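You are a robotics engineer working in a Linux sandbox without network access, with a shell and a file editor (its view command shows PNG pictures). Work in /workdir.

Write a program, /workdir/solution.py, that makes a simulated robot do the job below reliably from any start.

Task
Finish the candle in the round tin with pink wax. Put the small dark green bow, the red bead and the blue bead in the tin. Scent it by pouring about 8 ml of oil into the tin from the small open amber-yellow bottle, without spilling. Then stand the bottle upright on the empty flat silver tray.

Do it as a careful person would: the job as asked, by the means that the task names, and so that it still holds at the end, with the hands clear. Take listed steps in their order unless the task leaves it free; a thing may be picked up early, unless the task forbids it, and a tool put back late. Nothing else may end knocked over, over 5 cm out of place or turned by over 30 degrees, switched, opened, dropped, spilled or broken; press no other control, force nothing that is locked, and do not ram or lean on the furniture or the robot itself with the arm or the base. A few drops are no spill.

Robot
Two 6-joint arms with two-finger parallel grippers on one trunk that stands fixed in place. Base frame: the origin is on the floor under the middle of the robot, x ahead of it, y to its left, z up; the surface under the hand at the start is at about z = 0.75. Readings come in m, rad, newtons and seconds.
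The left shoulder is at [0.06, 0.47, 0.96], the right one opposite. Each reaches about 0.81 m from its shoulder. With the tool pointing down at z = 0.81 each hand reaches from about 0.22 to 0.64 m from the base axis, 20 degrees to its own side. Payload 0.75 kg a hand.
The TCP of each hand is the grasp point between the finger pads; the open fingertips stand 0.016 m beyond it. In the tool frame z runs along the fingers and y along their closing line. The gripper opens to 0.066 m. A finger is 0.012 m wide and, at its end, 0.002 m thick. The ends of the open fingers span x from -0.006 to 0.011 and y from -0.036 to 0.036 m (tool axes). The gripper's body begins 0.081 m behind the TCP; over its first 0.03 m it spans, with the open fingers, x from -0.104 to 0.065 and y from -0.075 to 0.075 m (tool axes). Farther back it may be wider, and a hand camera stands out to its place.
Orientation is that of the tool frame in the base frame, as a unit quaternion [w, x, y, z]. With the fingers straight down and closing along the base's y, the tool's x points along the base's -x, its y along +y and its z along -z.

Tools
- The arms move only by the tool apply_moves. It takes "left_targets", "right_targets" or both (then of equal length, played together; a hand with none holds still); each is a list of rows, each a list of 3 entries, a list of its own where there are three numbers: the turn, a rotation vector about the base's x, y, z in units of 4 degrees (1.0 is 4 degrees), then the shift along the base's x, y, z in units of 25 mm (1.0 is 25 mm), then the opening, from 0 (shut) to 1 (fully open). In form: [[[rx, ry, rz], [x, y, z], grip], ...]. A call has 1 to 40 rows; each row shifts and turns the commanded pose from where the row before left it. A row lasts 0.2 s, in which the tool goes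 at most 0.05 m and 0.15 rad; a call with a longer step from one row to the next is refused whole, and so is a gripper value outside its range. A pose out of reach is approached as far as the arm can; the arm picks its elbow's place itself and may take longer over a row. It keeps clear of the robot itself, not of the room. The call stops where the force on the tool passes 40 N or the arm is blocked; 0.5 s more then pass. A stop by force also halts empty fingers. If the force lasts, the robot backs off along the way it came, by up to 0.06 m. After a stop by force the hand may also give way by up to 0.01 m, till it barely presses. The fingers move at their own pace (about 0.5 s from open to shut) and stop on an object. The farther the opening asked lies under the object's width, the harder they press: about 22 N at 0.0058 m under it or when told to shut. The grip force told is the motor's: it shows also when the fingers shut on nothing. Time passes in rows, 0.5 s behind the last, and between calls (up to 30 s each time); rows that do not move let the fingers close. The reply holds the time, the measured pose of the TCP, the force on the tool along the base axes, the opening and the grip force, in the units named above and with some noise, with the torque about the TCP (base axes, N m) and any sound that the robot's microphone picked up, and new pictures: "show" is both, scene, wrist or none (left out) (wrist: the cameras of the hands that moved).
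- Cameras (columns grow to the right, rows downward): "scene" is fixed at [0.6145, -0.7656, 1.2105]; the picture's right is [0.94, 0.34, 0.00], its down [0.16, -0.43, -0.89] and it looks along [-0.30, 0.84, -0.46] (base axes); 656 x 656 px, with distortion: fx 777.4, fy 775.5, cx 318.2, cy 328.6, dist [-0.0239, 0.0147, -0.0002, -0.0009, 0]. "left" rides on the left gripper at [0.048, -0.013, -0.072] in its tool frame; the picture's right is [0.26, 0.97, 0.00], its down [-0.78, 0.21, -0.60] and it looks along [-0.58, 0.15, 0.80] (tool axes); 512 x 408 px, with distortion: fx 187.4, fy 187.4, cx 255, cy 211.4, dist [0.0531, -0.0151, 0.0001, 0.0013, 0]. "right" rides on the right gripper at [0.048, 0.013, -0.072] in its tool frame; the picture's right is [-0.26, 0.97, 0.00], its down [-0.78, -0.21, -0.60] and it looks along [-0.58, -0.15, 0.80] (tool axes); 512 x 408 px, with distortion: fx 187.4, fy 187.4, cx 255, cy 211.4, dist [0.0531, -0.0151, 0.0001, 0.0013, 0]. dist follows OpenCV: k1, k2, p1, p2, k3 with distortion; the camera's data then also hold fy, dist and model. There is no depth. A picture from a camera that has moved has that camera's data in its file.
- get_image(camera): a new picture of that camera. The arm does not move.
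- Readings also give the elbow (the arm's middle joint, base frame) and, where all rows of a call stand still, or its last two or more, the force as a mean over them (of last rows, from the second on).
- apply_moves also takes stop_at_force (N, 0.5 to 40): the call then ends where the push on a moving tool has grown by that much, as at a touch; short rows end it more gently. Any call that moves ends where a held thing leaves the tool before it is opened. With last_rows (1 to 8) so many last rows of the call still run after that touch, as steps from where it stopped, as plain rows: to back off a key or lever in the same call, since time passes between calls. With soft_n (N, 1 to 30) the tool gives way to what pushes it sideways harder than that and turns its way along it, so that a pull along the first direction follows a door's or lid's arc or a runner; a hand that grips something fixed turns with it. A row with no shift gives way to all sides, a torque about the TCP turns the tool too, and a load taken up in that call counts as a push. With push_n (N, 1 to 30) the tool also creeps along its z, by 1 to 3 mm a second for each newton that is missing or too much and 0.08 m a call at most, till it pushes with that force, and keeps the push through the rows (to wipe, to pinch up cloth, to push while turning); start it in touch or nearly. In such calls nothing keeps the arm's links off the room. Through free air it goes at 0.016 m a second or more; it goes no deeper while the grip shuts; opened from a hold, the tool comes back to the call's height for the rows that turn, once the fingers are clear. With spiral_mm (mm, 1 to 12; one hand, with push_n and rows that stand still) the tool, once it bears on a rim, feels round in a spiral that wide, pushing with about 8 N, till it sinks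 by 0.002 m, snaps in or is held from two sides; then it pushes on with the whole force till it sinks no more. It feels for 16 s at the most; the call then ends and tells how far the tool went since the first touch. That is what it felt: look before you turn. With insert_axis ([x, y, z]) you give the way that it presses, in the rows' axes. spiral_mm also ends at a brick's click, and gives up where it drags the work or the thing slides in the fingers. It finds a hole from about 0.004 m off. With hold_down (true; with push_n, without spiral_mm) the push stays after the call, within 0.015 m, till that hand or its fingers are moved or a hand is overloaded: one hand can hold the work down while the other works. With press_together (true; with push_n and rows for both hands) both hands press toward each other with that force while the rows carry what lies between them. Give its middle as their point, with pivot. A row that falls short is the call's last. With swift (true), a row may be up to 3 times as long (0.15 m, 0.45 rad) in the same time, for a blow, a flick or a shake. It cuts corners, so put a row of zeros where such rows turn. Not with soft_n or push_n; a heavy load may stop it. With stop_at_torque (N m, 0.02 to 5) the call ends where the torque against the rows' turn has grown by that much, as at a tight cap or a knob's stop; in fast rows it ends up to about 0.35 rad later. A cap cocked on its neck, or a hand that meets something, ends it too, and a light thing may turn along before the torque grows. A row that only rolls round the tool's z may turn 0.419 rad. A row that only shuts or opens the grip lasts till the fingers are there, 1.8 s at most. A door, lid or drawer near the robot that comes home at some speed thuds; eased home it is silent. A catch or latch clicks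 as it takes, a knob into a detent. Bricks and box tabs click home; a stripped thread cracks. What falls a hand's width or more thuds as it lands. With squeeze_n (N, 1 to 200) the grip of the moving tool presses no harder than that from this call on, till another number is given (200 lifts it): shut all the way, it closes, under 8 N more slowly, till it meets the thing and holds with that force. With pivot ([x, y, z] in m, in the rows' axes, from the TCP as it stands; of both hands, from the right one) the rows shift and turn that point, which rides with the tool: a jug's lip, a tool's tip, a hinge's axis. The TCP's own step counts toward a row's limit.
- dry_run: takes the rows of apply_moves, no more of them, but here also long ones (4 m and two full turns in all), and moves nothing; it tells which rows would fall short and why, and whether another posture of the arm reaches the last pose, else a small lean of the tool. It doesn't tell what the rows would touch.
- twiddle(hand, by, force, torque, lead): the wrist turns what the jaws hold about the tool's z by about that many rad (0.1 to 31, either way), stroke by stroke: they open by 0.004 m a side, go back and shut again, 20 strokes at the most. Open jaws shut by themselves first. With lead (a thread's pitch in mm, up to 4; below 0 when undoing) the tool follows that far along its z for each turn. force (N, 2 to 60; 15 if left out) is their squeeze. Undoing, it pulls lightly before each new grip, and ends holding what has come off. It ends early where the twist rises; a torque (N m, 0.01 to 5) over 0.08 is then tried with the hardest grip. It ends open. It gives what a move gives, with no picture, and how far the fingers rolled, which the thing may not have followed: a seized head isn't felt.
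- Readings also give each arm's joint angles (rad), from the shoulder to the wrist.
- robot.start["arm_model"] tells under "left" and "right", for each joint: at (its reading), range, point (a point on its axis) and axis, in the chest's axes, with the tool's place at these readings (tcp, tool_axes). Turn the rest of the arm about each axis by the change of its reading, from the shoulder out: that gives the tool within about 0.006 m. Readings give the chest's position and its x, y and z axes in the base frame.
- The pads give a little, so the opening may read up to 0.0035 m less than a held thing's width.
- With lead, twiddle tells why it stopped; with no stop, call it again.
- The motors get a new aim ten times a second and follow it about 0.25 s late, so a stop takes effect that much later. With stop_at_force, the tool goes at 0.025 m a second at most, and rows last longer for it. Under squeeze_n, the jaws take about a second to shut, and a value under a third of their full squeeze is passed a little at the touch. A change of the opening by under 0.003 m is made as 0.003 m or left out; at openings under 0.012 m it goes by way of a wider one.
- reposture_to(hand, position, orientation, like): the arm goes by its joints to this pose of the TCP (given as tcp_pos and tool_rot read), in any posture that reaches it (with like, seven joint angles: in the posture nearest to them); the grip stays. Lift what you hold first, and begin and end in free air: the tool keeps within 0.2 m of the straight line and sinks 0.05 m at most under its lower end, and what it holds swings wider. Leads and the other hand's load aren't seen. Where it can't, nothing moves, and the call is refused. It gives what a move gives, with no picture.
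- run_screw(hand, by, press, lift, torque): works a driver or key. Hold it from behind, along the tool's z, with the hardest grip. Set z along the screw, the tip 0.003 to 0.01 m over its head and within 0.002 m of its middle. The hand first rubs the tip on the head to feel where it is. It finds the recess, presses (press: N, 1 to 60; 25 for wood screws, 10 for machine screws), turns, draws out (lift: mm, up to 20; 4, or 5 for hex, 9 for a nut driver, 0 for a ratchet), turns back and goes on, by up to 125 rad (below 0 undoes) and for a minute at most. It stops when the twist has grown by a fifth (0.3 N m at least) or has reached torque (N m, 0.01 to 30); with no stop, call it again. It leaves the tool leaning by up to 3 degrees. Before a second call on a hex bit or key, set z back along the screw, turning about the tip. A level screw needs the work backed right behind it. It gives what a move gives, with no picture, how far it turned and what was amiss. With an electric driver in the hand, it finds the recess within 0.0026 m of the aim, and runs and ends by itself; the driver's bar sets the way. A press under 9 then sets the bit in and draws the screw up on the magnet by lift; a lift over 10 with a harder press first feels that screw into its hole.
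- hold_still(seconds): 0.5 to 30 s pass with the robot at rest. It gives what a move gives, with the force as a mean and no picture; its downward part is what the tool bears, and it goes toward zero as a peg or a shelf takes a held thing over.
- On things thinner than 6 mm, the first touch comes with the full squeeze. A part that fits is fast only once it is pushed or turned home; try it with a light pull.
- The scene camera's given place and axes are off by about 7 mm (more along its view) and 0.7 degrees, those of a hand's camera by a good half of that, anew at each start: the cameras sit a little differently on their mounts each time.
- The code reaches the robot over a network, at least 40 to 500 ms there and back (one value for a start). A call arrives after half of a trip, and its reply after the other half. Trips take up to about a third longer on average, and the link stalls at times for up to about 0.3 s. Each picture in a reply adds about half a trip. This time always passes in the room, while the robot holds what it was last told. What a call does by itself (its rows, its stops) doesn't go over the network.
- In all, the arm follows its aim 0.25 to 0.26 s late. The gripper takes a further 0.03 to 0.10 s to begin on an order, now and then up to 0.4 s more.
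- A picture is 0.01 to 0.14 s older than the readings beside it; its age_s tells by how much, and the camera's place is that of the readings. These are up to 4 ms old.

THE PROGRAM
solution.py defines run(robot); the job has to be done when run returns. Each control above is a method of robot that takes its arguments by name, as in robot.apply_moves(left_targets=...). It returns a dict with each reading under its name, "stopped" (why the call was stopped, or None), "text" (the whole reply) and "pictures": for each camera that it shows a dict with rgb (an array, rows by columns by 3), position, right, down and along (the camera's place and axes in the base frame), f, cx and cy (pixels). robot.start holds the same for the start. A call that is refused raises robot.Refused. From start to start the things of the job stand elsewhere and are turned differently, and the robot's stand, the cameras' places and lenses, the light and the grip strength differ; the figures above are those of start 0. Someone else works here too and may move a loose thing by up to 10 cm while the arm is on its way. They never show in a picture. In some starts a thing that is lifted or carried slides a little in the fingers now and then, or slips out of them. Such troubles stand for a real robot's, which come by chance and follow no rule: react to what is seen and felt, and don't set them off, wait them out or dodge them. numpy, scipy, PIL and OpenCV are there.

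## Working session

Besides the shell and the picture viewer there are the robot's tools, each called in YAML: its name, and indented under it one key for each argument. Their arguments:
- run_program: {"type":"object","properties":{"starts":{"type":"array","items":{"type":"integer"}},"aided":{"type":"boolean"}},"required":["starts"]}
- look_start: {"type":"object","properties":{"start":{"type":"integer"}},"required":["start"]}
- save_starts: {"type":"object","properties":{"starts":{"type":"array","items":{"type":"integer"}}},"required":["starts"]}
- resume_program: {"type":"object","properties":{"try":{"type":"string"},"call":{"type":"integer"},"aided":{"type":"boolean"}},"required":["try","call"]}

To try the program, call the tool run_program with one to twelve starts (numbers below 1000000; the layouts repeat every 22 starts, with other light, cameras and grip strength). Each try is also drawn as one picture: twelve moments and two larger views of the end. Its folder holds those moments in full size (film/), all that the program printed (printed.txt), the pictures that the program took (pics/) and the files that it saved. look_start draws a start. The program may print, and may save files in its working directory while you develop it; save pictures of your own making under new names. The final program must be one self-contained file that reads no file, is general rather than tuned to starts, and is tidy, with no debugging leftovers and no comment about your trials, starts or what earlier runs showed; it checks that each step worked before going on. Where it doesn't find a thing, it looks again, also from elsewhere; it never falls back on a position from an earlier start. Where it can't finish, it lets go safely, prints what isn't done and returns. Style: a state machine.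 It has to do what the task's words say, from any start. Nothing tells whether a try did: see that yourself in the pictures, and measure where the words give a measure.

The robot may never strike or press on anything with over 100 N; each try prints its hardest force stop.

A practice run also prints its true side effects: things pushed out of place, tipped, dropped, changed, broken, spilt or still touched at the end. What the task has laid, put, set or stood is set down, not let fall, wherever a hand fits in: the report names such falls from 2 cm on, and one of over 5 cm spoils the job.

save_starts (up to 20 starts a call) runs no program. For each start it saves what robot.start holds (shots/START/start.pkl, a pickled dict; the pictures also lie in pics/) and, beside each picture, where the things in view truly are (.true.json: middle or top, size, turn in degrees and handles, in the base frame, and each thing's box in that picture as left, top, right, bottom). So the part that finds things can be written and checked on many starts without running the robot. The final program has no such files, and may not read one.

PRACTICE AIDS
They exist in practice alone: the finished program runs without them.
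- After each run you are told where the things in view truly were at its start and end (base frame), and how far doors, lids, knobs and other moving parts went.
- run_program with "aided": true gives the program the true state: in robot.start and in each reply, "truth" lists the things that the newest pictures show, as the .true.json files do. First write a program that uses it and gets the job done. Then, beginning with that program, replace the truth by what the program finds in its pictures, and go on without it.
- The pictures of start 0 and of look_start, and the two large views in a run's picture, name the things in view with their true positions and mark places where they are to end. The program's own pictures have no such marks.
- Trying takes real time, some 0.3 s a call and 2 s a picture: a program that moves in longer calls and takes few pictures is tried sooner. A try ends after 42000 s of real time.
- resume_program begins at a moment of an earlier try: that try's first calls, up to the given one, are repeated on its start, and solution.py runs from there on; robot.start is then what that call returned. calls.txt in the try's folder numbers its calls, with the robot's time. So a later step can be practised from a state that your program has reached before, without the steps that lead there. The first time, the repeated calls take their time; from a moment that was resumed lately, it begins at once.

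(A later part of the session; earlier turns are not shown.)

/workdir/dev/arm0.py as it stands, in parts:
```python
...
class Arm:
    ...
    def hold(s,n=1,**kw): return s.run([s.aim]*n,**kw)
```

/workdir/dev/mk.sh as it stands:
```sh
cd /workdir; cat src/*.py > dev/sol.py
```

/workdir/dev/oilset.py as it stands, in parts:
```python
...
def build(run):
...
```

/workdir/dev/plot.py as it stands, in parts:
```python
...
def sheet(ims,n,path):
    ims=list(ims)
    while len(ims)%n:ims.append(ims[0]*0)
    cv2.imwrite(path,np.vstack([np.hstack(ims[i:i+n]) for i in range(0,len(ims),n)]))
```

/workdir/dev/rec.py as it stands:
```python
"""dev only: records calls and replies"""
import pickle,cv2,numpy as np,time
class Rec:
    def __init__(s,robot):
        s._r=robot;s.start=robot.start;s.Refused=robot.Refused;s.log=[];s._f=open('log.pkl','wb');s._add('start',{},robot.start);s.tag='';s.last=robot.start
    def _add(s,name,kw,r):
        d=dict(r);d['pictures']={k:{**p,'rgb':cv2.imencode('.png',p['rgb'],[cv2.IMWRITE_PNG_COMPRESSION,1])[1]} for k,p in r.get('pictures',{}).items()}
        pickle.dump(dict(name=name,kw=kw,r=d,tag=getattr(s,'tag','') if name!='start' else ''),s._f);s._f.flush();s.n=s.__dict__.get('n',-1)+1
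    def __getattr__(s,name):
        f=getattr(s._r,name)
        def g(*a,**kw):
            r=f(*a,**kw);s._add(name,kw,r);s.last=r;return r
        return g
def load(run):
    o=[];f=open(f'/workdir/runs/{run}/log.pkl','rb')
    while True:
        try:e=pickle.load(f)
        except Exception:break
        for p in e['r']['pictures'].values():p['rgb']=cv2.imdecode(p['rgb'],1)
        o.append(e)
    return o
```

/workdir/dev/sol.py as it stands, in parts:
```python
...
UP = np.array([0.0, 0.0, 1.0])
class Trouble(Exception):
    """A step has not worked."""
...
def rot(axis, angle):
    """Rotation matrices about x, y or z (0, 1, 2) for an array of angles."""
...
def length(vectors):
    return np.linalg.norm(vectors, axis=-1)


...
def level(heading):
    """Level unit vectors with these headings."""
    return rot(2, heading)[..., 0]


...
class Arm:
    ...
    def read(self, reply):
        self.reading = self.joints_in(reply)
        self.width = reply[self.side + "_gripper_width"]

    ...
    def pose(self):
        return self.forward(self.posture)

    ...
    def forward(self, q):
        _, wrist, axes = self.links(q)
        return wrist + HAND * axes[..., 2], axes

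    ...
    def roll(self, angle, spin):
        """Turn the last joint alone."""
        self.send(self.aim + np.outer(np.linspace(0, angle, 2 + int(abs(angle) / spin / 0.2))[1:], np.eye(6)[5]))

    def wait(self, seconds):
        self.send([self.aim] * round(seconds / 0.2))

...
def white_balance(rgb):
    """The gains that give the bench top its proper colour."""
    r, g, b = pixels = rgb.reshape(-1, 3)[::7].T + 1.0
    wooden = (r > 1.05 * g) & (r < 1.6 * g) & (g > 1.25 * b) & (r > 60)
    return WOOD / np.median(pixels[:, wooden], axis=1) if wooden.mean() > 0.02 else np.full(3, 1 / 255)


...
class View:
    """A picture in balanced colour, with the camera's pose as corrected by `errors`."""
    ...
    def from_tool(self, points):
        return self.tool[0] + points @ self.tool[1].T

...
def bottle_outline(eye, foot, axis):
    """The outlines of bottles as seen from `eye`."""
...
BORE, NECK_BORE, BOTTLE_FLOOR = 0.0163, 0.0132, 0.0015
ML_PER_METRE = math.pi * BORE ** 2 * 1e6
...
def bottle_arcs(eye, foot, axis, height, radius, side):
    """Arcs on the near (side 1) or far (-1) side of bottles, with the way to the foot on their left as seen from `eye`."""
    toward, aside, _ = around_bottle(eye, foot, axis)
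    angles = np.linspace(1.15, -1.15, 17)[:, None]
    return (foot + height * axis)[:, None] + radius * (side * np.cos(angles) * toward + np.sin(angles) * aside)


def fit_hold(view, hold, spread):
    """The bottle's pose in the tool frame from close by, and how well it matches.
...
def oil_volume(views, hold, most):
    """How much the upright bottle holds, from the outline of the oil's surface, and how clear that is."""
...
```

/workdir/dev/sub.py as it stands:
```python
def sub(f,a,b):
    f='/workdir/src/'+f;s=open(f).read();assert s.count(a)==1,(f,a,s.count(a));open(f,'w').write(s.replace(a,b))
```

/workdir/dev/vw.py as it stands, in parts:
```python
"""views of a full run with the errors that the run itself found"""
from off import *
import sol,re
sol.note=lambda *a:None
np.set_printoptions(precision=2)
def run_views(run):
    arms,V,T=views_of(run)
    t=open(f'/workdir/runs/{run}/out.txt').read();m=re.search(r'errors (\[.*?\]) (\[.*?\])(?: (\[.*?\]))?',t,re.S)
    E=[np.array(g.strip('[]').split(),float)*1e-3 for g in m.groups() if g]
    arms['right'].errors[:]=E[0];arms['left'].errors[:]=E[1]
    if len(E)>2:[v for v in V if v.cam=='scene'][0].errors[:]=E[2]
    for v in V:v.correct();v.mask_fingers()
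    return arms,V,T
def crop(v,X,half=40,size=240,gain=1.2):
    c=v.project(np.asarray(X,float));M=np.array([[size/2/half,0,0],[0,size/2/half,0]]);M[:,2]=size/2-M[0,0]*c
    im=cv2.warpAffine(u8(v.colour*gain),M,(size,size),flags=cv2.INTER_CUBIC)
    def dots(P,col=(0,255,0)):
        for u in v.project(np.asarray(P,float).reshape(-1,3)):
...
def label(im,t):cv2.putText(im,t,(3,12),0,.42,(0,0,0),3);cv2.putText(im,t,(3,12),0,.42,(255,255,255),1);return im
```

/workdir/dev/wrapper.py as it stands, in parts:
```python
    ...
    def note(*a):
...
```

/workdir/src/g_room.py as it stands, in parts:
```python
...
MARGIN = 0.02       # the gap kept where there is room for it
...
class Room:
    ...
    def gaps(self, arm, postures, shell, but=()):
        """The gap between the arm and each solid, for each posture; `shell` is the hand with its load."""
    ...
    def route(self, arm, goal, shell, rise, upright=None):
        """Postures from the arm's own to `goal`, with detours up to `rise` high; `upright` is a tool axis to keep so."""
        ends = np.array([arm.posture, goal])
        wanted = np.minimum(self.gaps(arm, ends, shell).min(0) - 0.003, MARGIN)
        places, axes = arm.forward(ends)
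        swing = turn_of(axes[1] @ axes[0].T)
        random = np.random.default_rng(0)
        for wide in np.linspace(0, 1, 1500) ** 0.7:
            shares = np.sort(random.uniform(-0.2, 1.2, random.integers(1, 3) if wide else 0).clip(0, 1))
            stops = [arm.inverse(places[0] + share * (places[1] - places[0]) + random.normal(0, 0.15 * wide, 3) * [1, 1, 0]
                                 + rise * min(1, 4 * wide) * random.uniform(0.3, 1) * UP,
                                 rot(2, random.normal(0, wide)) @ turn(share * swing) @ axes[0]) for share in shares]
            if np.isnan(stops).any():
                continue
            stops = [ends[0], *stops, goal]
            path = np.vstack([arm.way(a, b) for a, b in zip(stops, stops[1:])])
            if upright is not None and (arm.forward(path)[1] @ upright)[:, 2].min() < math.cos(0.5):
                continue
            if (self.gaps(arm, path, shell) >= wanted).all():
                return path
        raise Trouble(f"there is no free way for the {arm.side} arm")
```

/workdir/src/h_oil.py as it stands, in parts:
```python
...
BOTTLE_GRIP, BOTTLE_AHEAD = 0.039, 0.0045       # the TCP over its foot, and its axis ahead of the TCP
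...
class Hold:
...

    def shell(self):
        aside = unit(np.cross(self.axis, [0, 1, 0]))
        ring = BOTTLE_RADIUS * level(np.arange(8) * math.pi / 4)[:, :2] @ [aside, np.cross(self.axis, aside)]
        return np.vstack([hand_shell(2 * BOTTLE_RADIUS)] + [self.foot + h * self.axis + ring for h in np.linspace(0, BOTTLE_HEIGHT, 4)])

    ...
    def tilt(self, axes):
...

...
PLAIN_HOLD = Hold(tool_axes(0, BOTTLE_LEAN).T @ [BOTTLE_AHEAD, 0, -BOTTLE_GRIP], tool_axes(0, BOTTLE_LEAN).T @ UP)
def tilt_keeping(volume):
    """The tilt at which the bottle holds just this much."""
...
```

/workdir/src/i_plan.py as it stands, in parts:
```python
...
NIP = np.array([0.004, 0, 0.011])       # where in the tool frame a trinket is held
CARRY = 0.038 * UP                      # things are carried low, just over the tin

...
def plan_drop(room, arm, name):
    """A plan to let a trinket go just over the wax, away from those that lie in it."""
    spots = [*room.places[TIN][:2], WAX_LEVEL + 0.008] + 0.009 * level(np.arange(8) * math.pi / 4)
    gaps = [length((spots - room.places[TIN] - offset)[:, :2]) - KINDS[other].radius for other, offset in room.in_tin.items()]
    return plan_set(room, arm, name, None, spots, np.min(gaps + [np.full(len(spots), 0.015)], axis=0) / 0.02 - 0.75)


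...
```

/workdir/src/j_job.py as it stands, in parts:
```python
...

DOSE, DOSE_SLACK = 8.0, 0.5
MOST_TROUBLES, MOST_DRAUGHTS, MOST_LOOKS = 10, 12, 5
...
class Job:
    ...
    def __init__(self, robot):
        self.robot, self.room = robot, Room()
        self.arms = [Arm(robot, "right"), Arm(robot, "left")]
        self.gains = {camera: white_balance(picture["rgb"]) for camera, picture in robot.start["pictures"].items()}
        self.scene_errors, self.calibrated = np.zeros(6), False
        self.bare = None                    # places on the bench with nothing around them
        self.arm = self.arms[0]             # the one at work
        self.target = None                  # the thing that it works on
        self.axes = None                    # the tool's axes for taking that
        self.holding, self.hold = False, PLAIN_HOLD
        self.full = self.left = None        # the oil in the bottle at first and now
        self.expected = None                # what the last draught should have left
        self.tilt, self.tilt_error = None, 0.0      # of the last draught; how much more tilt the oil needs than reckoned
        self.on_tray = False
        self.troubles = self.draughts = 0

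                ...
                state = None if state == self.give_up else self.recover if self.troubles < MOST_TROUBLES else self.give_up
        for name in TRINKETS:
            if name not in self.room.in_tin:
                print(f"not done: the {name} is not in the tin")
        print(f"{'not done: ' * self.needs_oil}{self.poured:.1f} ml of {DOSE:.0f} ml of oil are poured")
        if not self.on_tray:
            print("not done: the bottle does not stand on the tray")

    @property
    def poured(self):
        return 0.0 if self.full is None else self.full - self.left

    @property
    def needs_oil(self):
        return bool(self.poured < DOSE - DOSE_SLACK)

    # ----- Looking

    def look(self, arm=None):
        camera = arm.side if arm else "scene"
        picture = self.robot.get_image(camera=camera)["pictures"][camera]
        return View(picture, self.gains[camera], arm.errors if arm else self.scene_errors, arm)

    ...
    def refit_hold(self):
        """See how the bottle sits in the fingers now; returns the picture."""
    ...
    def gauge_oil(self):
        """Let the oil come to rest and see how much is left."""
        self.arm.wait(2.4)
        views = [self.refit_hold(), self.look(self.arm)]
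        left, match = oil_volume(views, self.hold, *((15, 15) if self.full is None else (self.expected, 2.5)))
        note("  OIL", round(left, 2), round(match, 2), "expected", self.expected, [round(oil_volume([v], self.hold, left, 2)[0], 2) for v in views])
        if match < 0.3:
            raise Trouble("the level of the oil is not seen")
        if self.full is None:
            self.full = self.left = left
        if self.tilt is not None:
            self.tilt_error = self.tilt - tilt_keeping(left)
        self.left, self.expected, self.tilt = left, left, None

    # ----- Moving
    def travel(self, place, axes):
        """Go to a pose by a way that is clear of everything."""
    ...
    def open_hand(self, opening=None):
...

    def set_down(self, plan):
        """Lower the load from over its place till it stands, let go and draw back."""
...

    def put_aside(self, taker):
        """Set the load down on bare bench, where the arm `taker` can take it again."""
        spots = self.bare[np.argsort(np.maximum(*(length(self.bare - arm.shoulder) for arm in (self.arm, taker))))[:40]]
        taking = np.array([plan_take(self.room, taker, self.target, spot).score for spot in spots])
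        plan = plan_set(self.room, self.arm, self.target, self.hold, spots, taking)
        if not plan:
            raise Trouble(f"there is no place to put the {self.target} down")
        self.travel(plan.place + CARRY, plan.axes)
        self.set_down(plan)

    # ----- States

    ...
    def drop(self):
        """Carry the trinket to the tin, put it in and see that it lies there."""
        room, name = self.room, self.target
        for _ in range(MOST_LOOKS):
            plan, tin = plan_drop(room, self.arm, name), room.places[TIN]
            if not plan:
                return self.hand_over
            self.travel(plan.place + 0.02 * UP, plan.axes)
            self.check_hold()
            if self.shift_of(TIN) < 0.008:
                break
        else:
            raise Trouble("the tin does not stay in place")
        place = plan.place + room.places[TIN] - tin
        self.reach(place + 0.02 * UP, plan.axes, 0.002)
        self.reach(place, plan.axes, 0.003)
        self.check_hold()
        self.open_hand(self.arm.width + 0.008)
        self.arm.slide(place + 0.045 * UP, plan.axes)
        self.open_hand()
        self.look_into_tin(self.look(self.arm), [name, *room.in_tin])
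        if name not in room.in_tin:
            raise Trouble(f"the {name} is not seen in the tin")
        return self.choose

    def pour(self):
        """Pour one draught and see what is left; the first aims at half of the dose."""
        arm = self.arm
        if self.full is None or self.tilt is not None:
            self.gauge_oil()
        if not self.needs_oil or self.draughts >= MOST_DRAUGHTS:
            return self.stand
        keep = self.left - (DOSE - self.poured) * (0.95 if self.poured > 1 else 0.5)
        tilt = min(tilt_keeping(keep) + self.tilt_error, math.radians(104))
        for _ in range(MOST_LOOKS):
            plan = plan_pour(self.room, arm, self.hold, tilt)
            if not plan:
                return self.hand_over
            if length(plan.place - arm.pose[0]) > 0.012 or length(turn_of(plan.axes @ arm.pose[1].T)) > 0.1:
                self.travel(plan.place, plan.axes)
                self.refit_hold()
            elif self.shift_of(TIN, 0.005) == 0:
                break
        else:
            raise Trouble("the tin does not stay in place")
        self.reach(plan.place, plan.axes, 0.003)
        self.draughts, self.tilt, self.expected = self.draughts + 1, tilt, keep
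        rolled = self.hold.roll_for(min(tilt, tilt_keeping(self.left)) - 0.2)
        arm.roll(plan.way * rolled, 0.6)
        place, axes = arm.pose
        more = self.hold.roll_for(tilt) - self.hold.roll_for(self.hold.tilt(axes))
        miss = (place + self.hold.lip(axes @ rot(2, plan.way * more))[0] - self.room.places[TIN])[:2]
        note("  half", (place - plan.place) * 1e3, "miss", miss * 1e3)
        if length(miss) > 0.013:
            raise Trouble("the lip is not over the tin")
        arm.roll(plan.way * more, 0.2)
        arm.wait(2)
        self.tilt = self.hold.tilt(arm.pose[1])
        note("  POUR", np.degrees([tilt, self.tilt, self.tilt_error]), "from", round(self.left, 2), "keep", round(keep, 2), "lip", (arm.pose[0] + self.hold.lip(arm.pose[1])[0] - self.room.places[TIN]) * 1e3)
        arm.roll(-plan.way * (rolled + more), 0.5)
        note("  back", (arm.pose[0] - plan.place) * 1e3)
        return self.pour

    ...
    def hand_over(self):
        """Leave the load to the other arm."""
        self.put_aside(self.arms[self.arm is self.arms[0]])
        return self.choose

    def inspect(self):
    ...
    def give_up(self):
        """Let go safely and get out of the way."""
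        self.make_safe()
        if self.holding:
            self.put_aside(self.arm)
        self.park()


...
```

```bash
cd /workdir; grep -n "" runs/013_start46/calls.txt | sed -n '148,158p' | cut -c1-150; cat > solution.py <<'E'
import sys
sys.path.insert(0,'/workdir/dev')
from rec import Rec
def run(robot):
    robot=Rec(robot)
    for s in (0.5,0.5,0.5,1,1,2,4,8):
        robot.hold_still(seconds=s)
        for c in ('left','right'):robot.get_image(camera=c)
E
```

```text
148:148 231.7 s apply_moves
149:149 234.4 s apply_moves
150:150 237.0 s apply_moves
151:151 237.1 s get_image
152:152 242.3 s apply_moves
153:153 245.3 s apply_moves
154:154 245.5 s get_image
155:155 245.9 s get_image
156:156 252.0 s apply_moves
157:157 252.1 s get_image
158:158 252.5 s get_image
```

resume_program:
  try: "013_start46"
  call: 152

```text
start 46: the program ran to its end; ended at 268 s after 24 calls; force stops 0; side effects: oil bottle is still touched; picture: runs/014_start46/film.png
truly, at the start (base frame, m): green resin bow middle [0.415, -0.301, 0.752], turned 45.0 degrees; candle tin middle [0.548, -0.047, 0.763], turned 115.0 degrees; red glass bead middle [0.336, -0.193, 0.757], turned 175.0 degrees; blue glass bead middle [0.415, -0.23, 0.757], turned -61.0 degrees; yellow fragrance oil bottle middle [0.482, 0.035, 0.783], turned 92.0 degrees; cooling tray middle [0.411, 0.208, 0.756], turned 174.0 degrees; yellow fragrance oil bottle cap middle [0.36, -0.04, 0.757], turned -90.0 degrees; white glass bead middle [0.48, -0.26, 0.757], turned -90.0 degrees; hot plate dial middle [0.625, 0.029, 0.778], turned to 0.0 degrees (shut 0.0, open 243.0); steel stirring spoon middle [0.678, 0.061, 0.858], turned 28.0 degrees; steel melting pot middle [0.669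, 0.079, 0.85], turned -97.0 degrees; tweezers leaf middle [0.655, -0.349, 0.755], turned to -0.0 degrees (shut 6.0, open 0.0); steel tweezers middle [0.668, -0.358, 0.754], turned 1.0 degrees; hot plate middle [0.71, 0.066, 0.785], turned -91.0 degrees
truly, at the end (base frame, m): candle tin middle [0.547, -0.049, 0.763], turned 117.0 degrees; red glass bead middle [0.541, -0.06, 0.761], turned 129.0 degrees; blue glass bead middle [0.533, -0.049, 0.761], turned -55.0 degrees; yellow fragrance oil bottle middle [0.575, -0.042, 0.811], turned 60.0 degrees; cooling tray middle [0.411, 0.208, 0.756], turned 174.0 degrees; hot plate dial middle [0.625, 0.029, 0.778], turned to 0.0 degrees (shut 0.0, open 243.0); steel stirring spoon middle [0.678, 0.061, 0.858], turned 28.0 degrees; hot plate middle [0.71, 0.066, 0.785], turned -91.0 degrees; steel melting pot middle [0.669, 0.079, 0.85], turned -97.0 degrees; yellow fragrance oil bottle cap middle [0.36, -0.04, 0.757], turned -90.0 degrees; white glass bead middle [0.48, -0.26, 0.757], turned -90.0 degrees; silicone heart mould middle [0.806, -0.154, 0.766], turned -86.0 degrees; tweezers leaf middle [0.655, -0.349, 0.755], turned to -0.0 degrees (shut 6.0, open 0.0); steel tweezers middle [0.668, -0.358, 0.754], turned 1.0 degrees; orange paintbrush middle [0.886, 0.059, 0.848], turned -99.0 degrees; hot plate plug middle [0.712, 0.27, 0.791], turned -95.0 degrees
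truly, parts that move: hot plate dial turns from 0 (shut) to 243 (open) degrees: 0 at the start, 0 to 0 on the way, 0 at the end; tweezers leaf turns from 6 (shut) to 0 (open) degrees: -0 at the start, -0 to -0 on the way, -0 at the end; blue socket button slides from 0 (shut) to 3 (open) mm: -0 at the start, -0 to -0 on the way, -0 at the end
```

```bash
cd /workdir/dev; cp wrapper.py ../solution.py; python3 - <<'E'
from oilset import *
S=build('013_start46');arms,V,T=run_views('013_start46');L0=load('013_start46');G=white_balance(L0[0]['r']['pictures']['left']['rgb']);a=arms['left']
L=load('014_start46');ims=[];hold=S[-2].hold
for e in L:
    r=e['r']
    if 'left_joint angles' in r:a.read(r);t=r['t']
    if e['name']=='get_image' and 'left' in r['pictures']:
        v=View(r['pictures']['left'],G,a.errors,a);h,m=fit_hold(v,hold,np.array((0.003,0.001,0.003,0.04,0.015)));vol,c=oil_volume([v],h,12)
        im,d=crop(v,v.from_tool(h.foot+.008*h.axis),50,380,1.3);d(bottle_arcs(v.place,v.from_tool(h.foot+h.axis*(BOTTLE_FLOOR+vol/ML_PER_METRE))[None],UP,0,BORE,-1)[0,::4])
        ims.append(label(im,f't{t:.1f} {vol:.2f} {c:.2f}'))
for v in [S[-2],S[-1]]+build('013_start48')[-2:]:
    h=v.hold;vol,c=oil_volume([v],h,12)
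    im,d=crop(v,v.from_tool(h.foot+.008*h.axis),50,380,1.3)
    for s in (1,-1):d(bottle_arcs(v.place,v.from_tool(h.foot+h.axis*(BOTTLE_FLOOR+vol/ML_PER_METRE))[None],UP,0,BORE,s)[0,::4])
    d(bottle_arcs(v.place,v.from_tool(h.foot[None]),h.axis[None]@v.tool[1].T,BOTTLE_FLOOR,BORE,1)[0,::4],(255,0,0))
    ims.append(label(im,f'{v.run} {v.i} {vol:.2f} {c:.2f}'))
sheet(ims,4,'/workdir/viz/a.png')
E
```

```text
(no output)
```

View /workdir/viz/a.png

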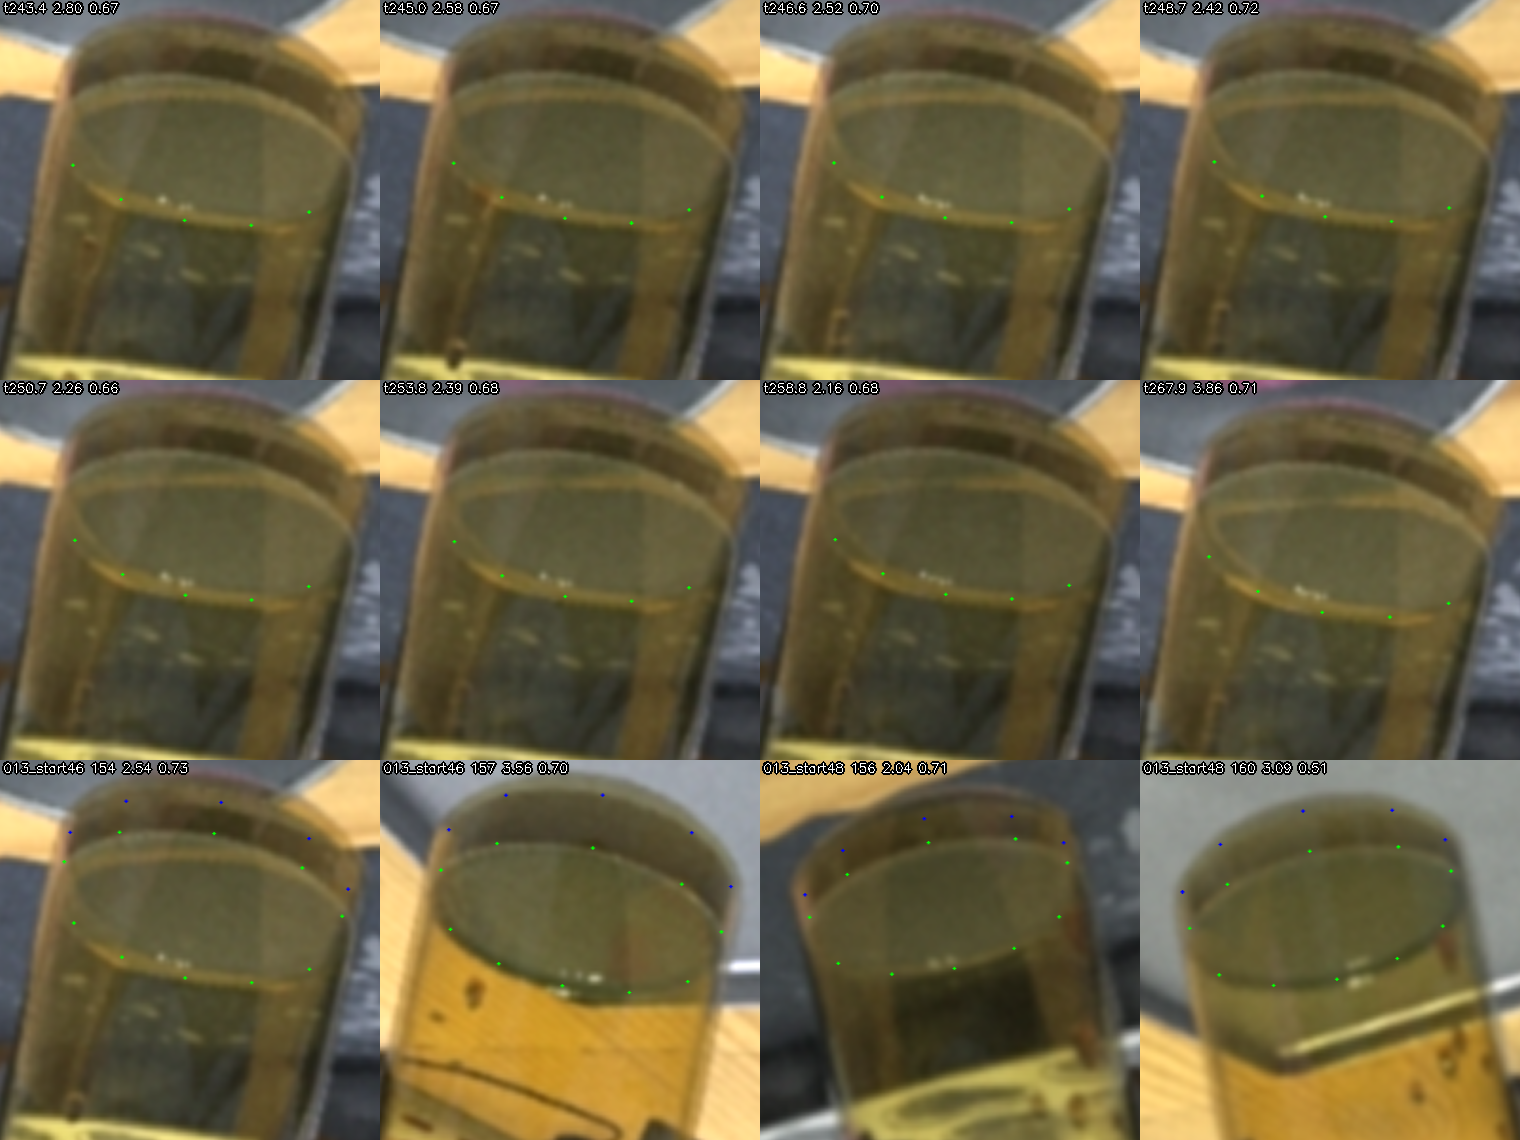

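```bash
cd /workdir/dev; python3 - <<'E'
from oilset import *
ims=[]
for run,i in (('013_start46',157),('013_start48',160),('013_start46',127),('013_start49',129),('013_start50',147),('013_start51',145)):
    v=[v for v in build(run) if v.i==i][0];h=v.hold;foot,ax=v.from_tool(h.foot[None]),h.axis[None]@v.tool[1].T
    im,d=crop(v,v.from_tool(h.foot+.036*h.axis),95,640,1.3)
    d(bottle_outline(v.place,foot,ax)[0]);d(bottle_arcs(v.place,foot,ax,BOTTLE_FLOOR,BORE,1)[0,::2],(255,0,0));d(bottle_arcs(v.place,foot,ax,BOTTLE_HEIGHT,NECK_RADIUS,-1)[0,::2],(0,0,255))
    ims.append(label(im,f'{v.run} {v.i}'))
sheet(ims,3,'/workdir/viz/a.png')
E
```

```text
(no output)
```

View /workdir/viz/a.png

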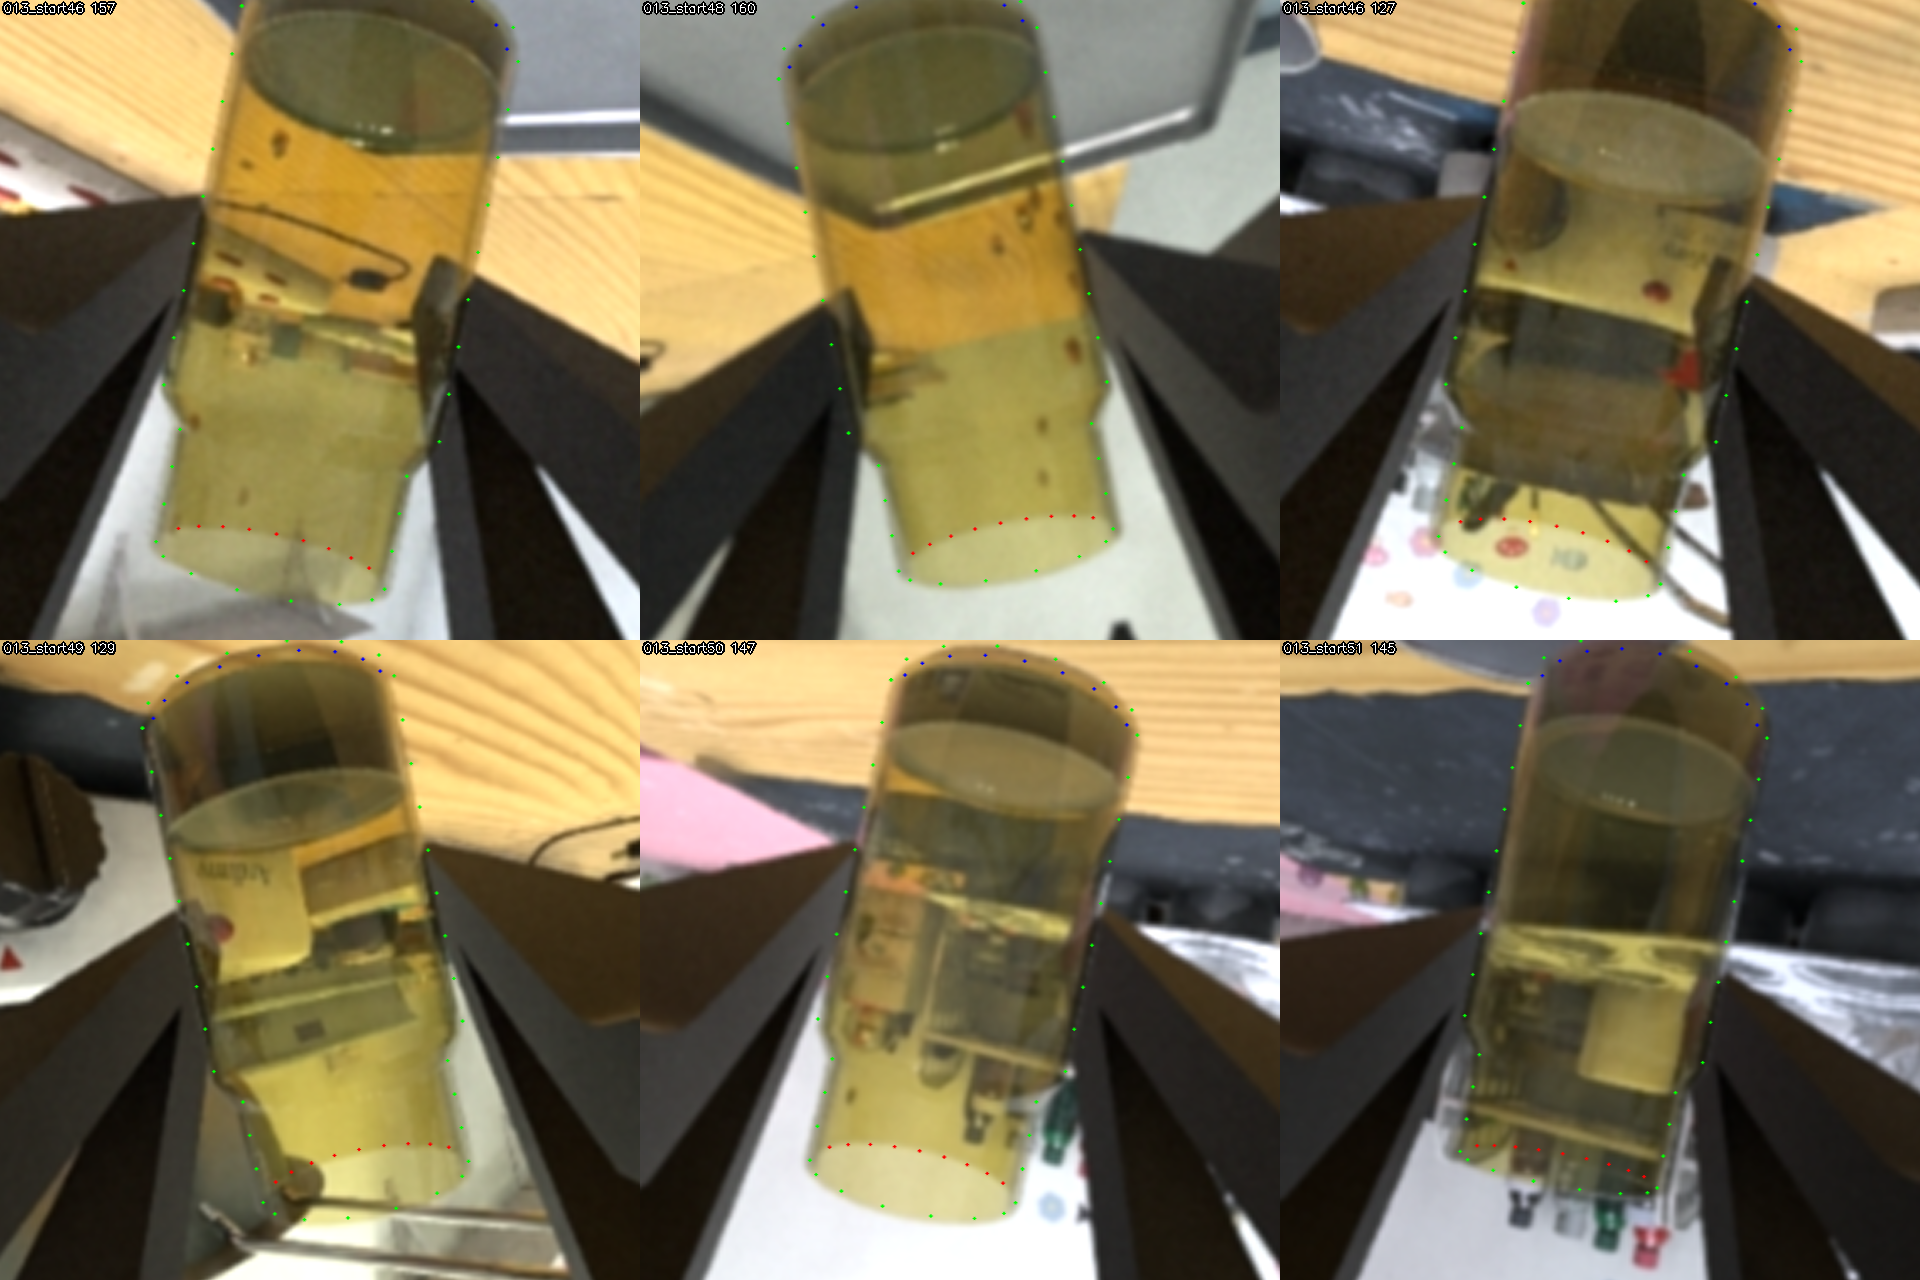

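```bash
cd /workdir/dev; python3 - <<'E'
from sub import sub
sub('i_plan.py','CARRY = 0.038 * UP ','CARRY = 0.045 * UP ')
sub('i_plan.py','+ 0.009 * level(np.arange(8)','+ 0.006 * level(np.arange(8)')
sub('g_room.py','''        wanted = np.minimum(self.gaps(arm, ends, shell).min(0) - 0.003, MARGIN)
        places, axes = arm.forward(ends)
''','''        end_gaps = self.gaps(arm, ends, shell) - 0.003
        places, axes = arm.forward(ends)
''')
sub('g_room.py','''        for wide in np.linspace(0, 1, 1500) ** 0.7:
''','''        widths = np.linspace(0, 1, 1500) ** 0.7
        for widening, wide in [(0.2, w) for w in widths[:300]] + [(0, w) for w in widths]:
''')
sub('g_room.py','''            if upright is not None and (arm.forward(path)[1] @ upright)[:, 2].min() < math.cos(0.5):
                continue
            if (self.gaps(arm, path, shell) >= wanted).all():
''','''            track, track_axes = arm.forward(path)
            if upright is not None and (track_axes @ upright)[:, 2].min() < math.cos(0.5):
                continue
            wanted = (end_gaps + widening * length(track[:, None] - places)[..., None]).min(1).clip(None, MARGIN)
            if (self.gaps(arm, path, shell) >= wanted).all():
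''')
sub('g_room.py','''        """Postures from the arm's own to `goal`, with detours up to `rise` high; `upright` is a tool axis to keep so."""
''','''        """Postures from the arm's own to `goal`, with gaps that widen away from both ends if they can.

        Detours go up to `rise` high; `upright` is a tool axis to keep so."""
''')
sub('j_job.py','''        self.expected = None                # what the last draught should have left
        self.tilt, self.tilt_error = None, 0.0      # of the last draught; how much more tilt the oil needs than reckoned
''','''        self.tilted = None                  # the tool's axes in a draught that hasn't been gauged yet
        self.tilt_error = 0.0               # how much more tilt the oil needs than reckoned
''')
sub('j_job.py','''        """Let the oil come to rest and see how much is left."""
        self.arm.wait(2.4)
        views = [self.refit_hold(), self.look(self.arm)]
        left, match = oil_volume(views, self.hold, *((15, 15) if self.full is None else (self.expected, 2.5)))
        note("  OIL", round(left, 2), round(match, 2), "expected", self.expected, [round(oil_volume([v], self.hold, left, 2)[0], 2) for v in views])
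        if match < 0.3:
            raise Trouble("the level of the oil is not seen")
        if self.full is None:
            self.full = self.left = left
        if self.tilt is not None:
            self.tilt_error = self.tilt - tilt_keeping(left)
        self.left, self.expected, self.tilt = left, left, None
''','''        """Let the oil come to rest and see how much is left, if need be over bare bench."""
        for again in (False, True):
            if again:
                self.carry_aside(self.arm)
            self.arm.wait(2.4)
            views = [self.refit_hold(), self.look(self.arm)]
            left, match = oil_volume(views, self.hold, MOST_OIL if self.full is None else self.left + 1.5)
            note("  OIL", round(left, 2), round(match, 2), "expected")
            if match > (0.3 if again else 0.55):
                break
        else:
            raise Trouble("the level of the oil is not seen")
        if self.tilted is None:
            self.full = left
        else:
            self.tilt_error = min(self.hold.tilt(self.tilted) - tilt_keeping(left), self.tilt_error + 0.02)
        self.left, self.tilted = left, None
''')
sub('j_job.py','DOSE, DOSE_SLACK = 8.0, 0.5','DOSE, DOSE_SLACK, MOST_OIL = 8.0, 0.5, 28.0')
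sub('j_job.py','''    def put_aside(self, taker):
        """Set the load down on bare bench, where the arm `taker` can take it again."""
        spots = self.bare[np.argsort(np.maximum(*(length(self.bare - arm.shoulder) for arm in (self.arm, taker))))[:40]]
''','''    def carry_aside(self, taker):
        """Carry the load over bare bench where the arm `taker` could take it; returns the plan to set it down."""
        anchors = [self.arm.pose[0]] if taker is self.arm else [self.arm.shoulder, taker.shoulder]
        spots = self.bare[np.argsort(length(self.bare[:, None] - anchors).max(1))[:40]]
''')
sub('j_job.py','''        self.travel(plan.place + CARRY, plan.axes)
        self.set_down(plan)

    # ----- States''','''        self.travel(plan.place + CARRY, plan.axes)
        return plan

    # ----- States''')
sub('j_job.py','''        self.put_aside(self.arms[self.arm is self.arms[0]])
        return self.choose
''','''        self.set_down(self.carry_aside(self.arms[self.arm is self.arms[0]]))
        return self.choose

    def regrip(self):
        """Put the bottle down, to take it anew."""
        self.set_down(self.carry_aside(self.arm))
        return self.choose
''')
sub('j_job.py','''            self.put_aside(self.arm)
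''','''            self.set_down(self.carry_aside(self.arm))
''')
sub('j_job.py','''        if self.full is None or self.tilt is not None:
            self.gauge_oil()
        if not self.needs_oil or self.draughts >= MOST_DRAUGHTS:
            return self.stand
''','''        if self.full is None or self.tilted is not None:
            self.gauge_oil()
        if not self.needs_oil or self.draughts >= MOST_DRAUGHTS:
            return self.stand
        if self.hold.slipping:
            return self.regrip
''')
sub('j_job.py','''        self.draughts, self.tilt, self.expected = self.draughts + 1, tilt, keep
''','''        self.draughts += 1
''')
sub('j_job.py','''        arm.roll(plan.way * more, 0.2)
        arm.wait(2)
        self.tilt = self.hold.tilt(arm.pose[1])
        note("  POUR", np.degrees([tilt, self.tilt, self.tilt_error])''','''        self.tilted = axes @ rot(2, plan.way * more)
        arm.roll(plan.way * more, 0.2)
        arm.wait(2)
        self.tilted = arm.pose[1]
        note("  POUR", np.degrees([tilt, self.hold.tilt(self.tilted), self.tilt_error])''')
sub('j_job.py','self.open_hand(self.arm.width + 0.008)','self.open_hand(self.arm.width + 0.007)')
sub('h_oil.py','''    def shell(self):
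''','''    @property
    def slipping(self):
        """Whether the fingers have come near the neck or the bottle has swung far."""
        return -self.foot @ self.axis > BOTTLE_GRIP + 0.011 or self.axis @ PLAIN_HOLD.axis < math.cos(0.18)

    def shell(self):
''')
E
sh mk.sh; python3 -c "import sol"
```

```text
(no output)
```

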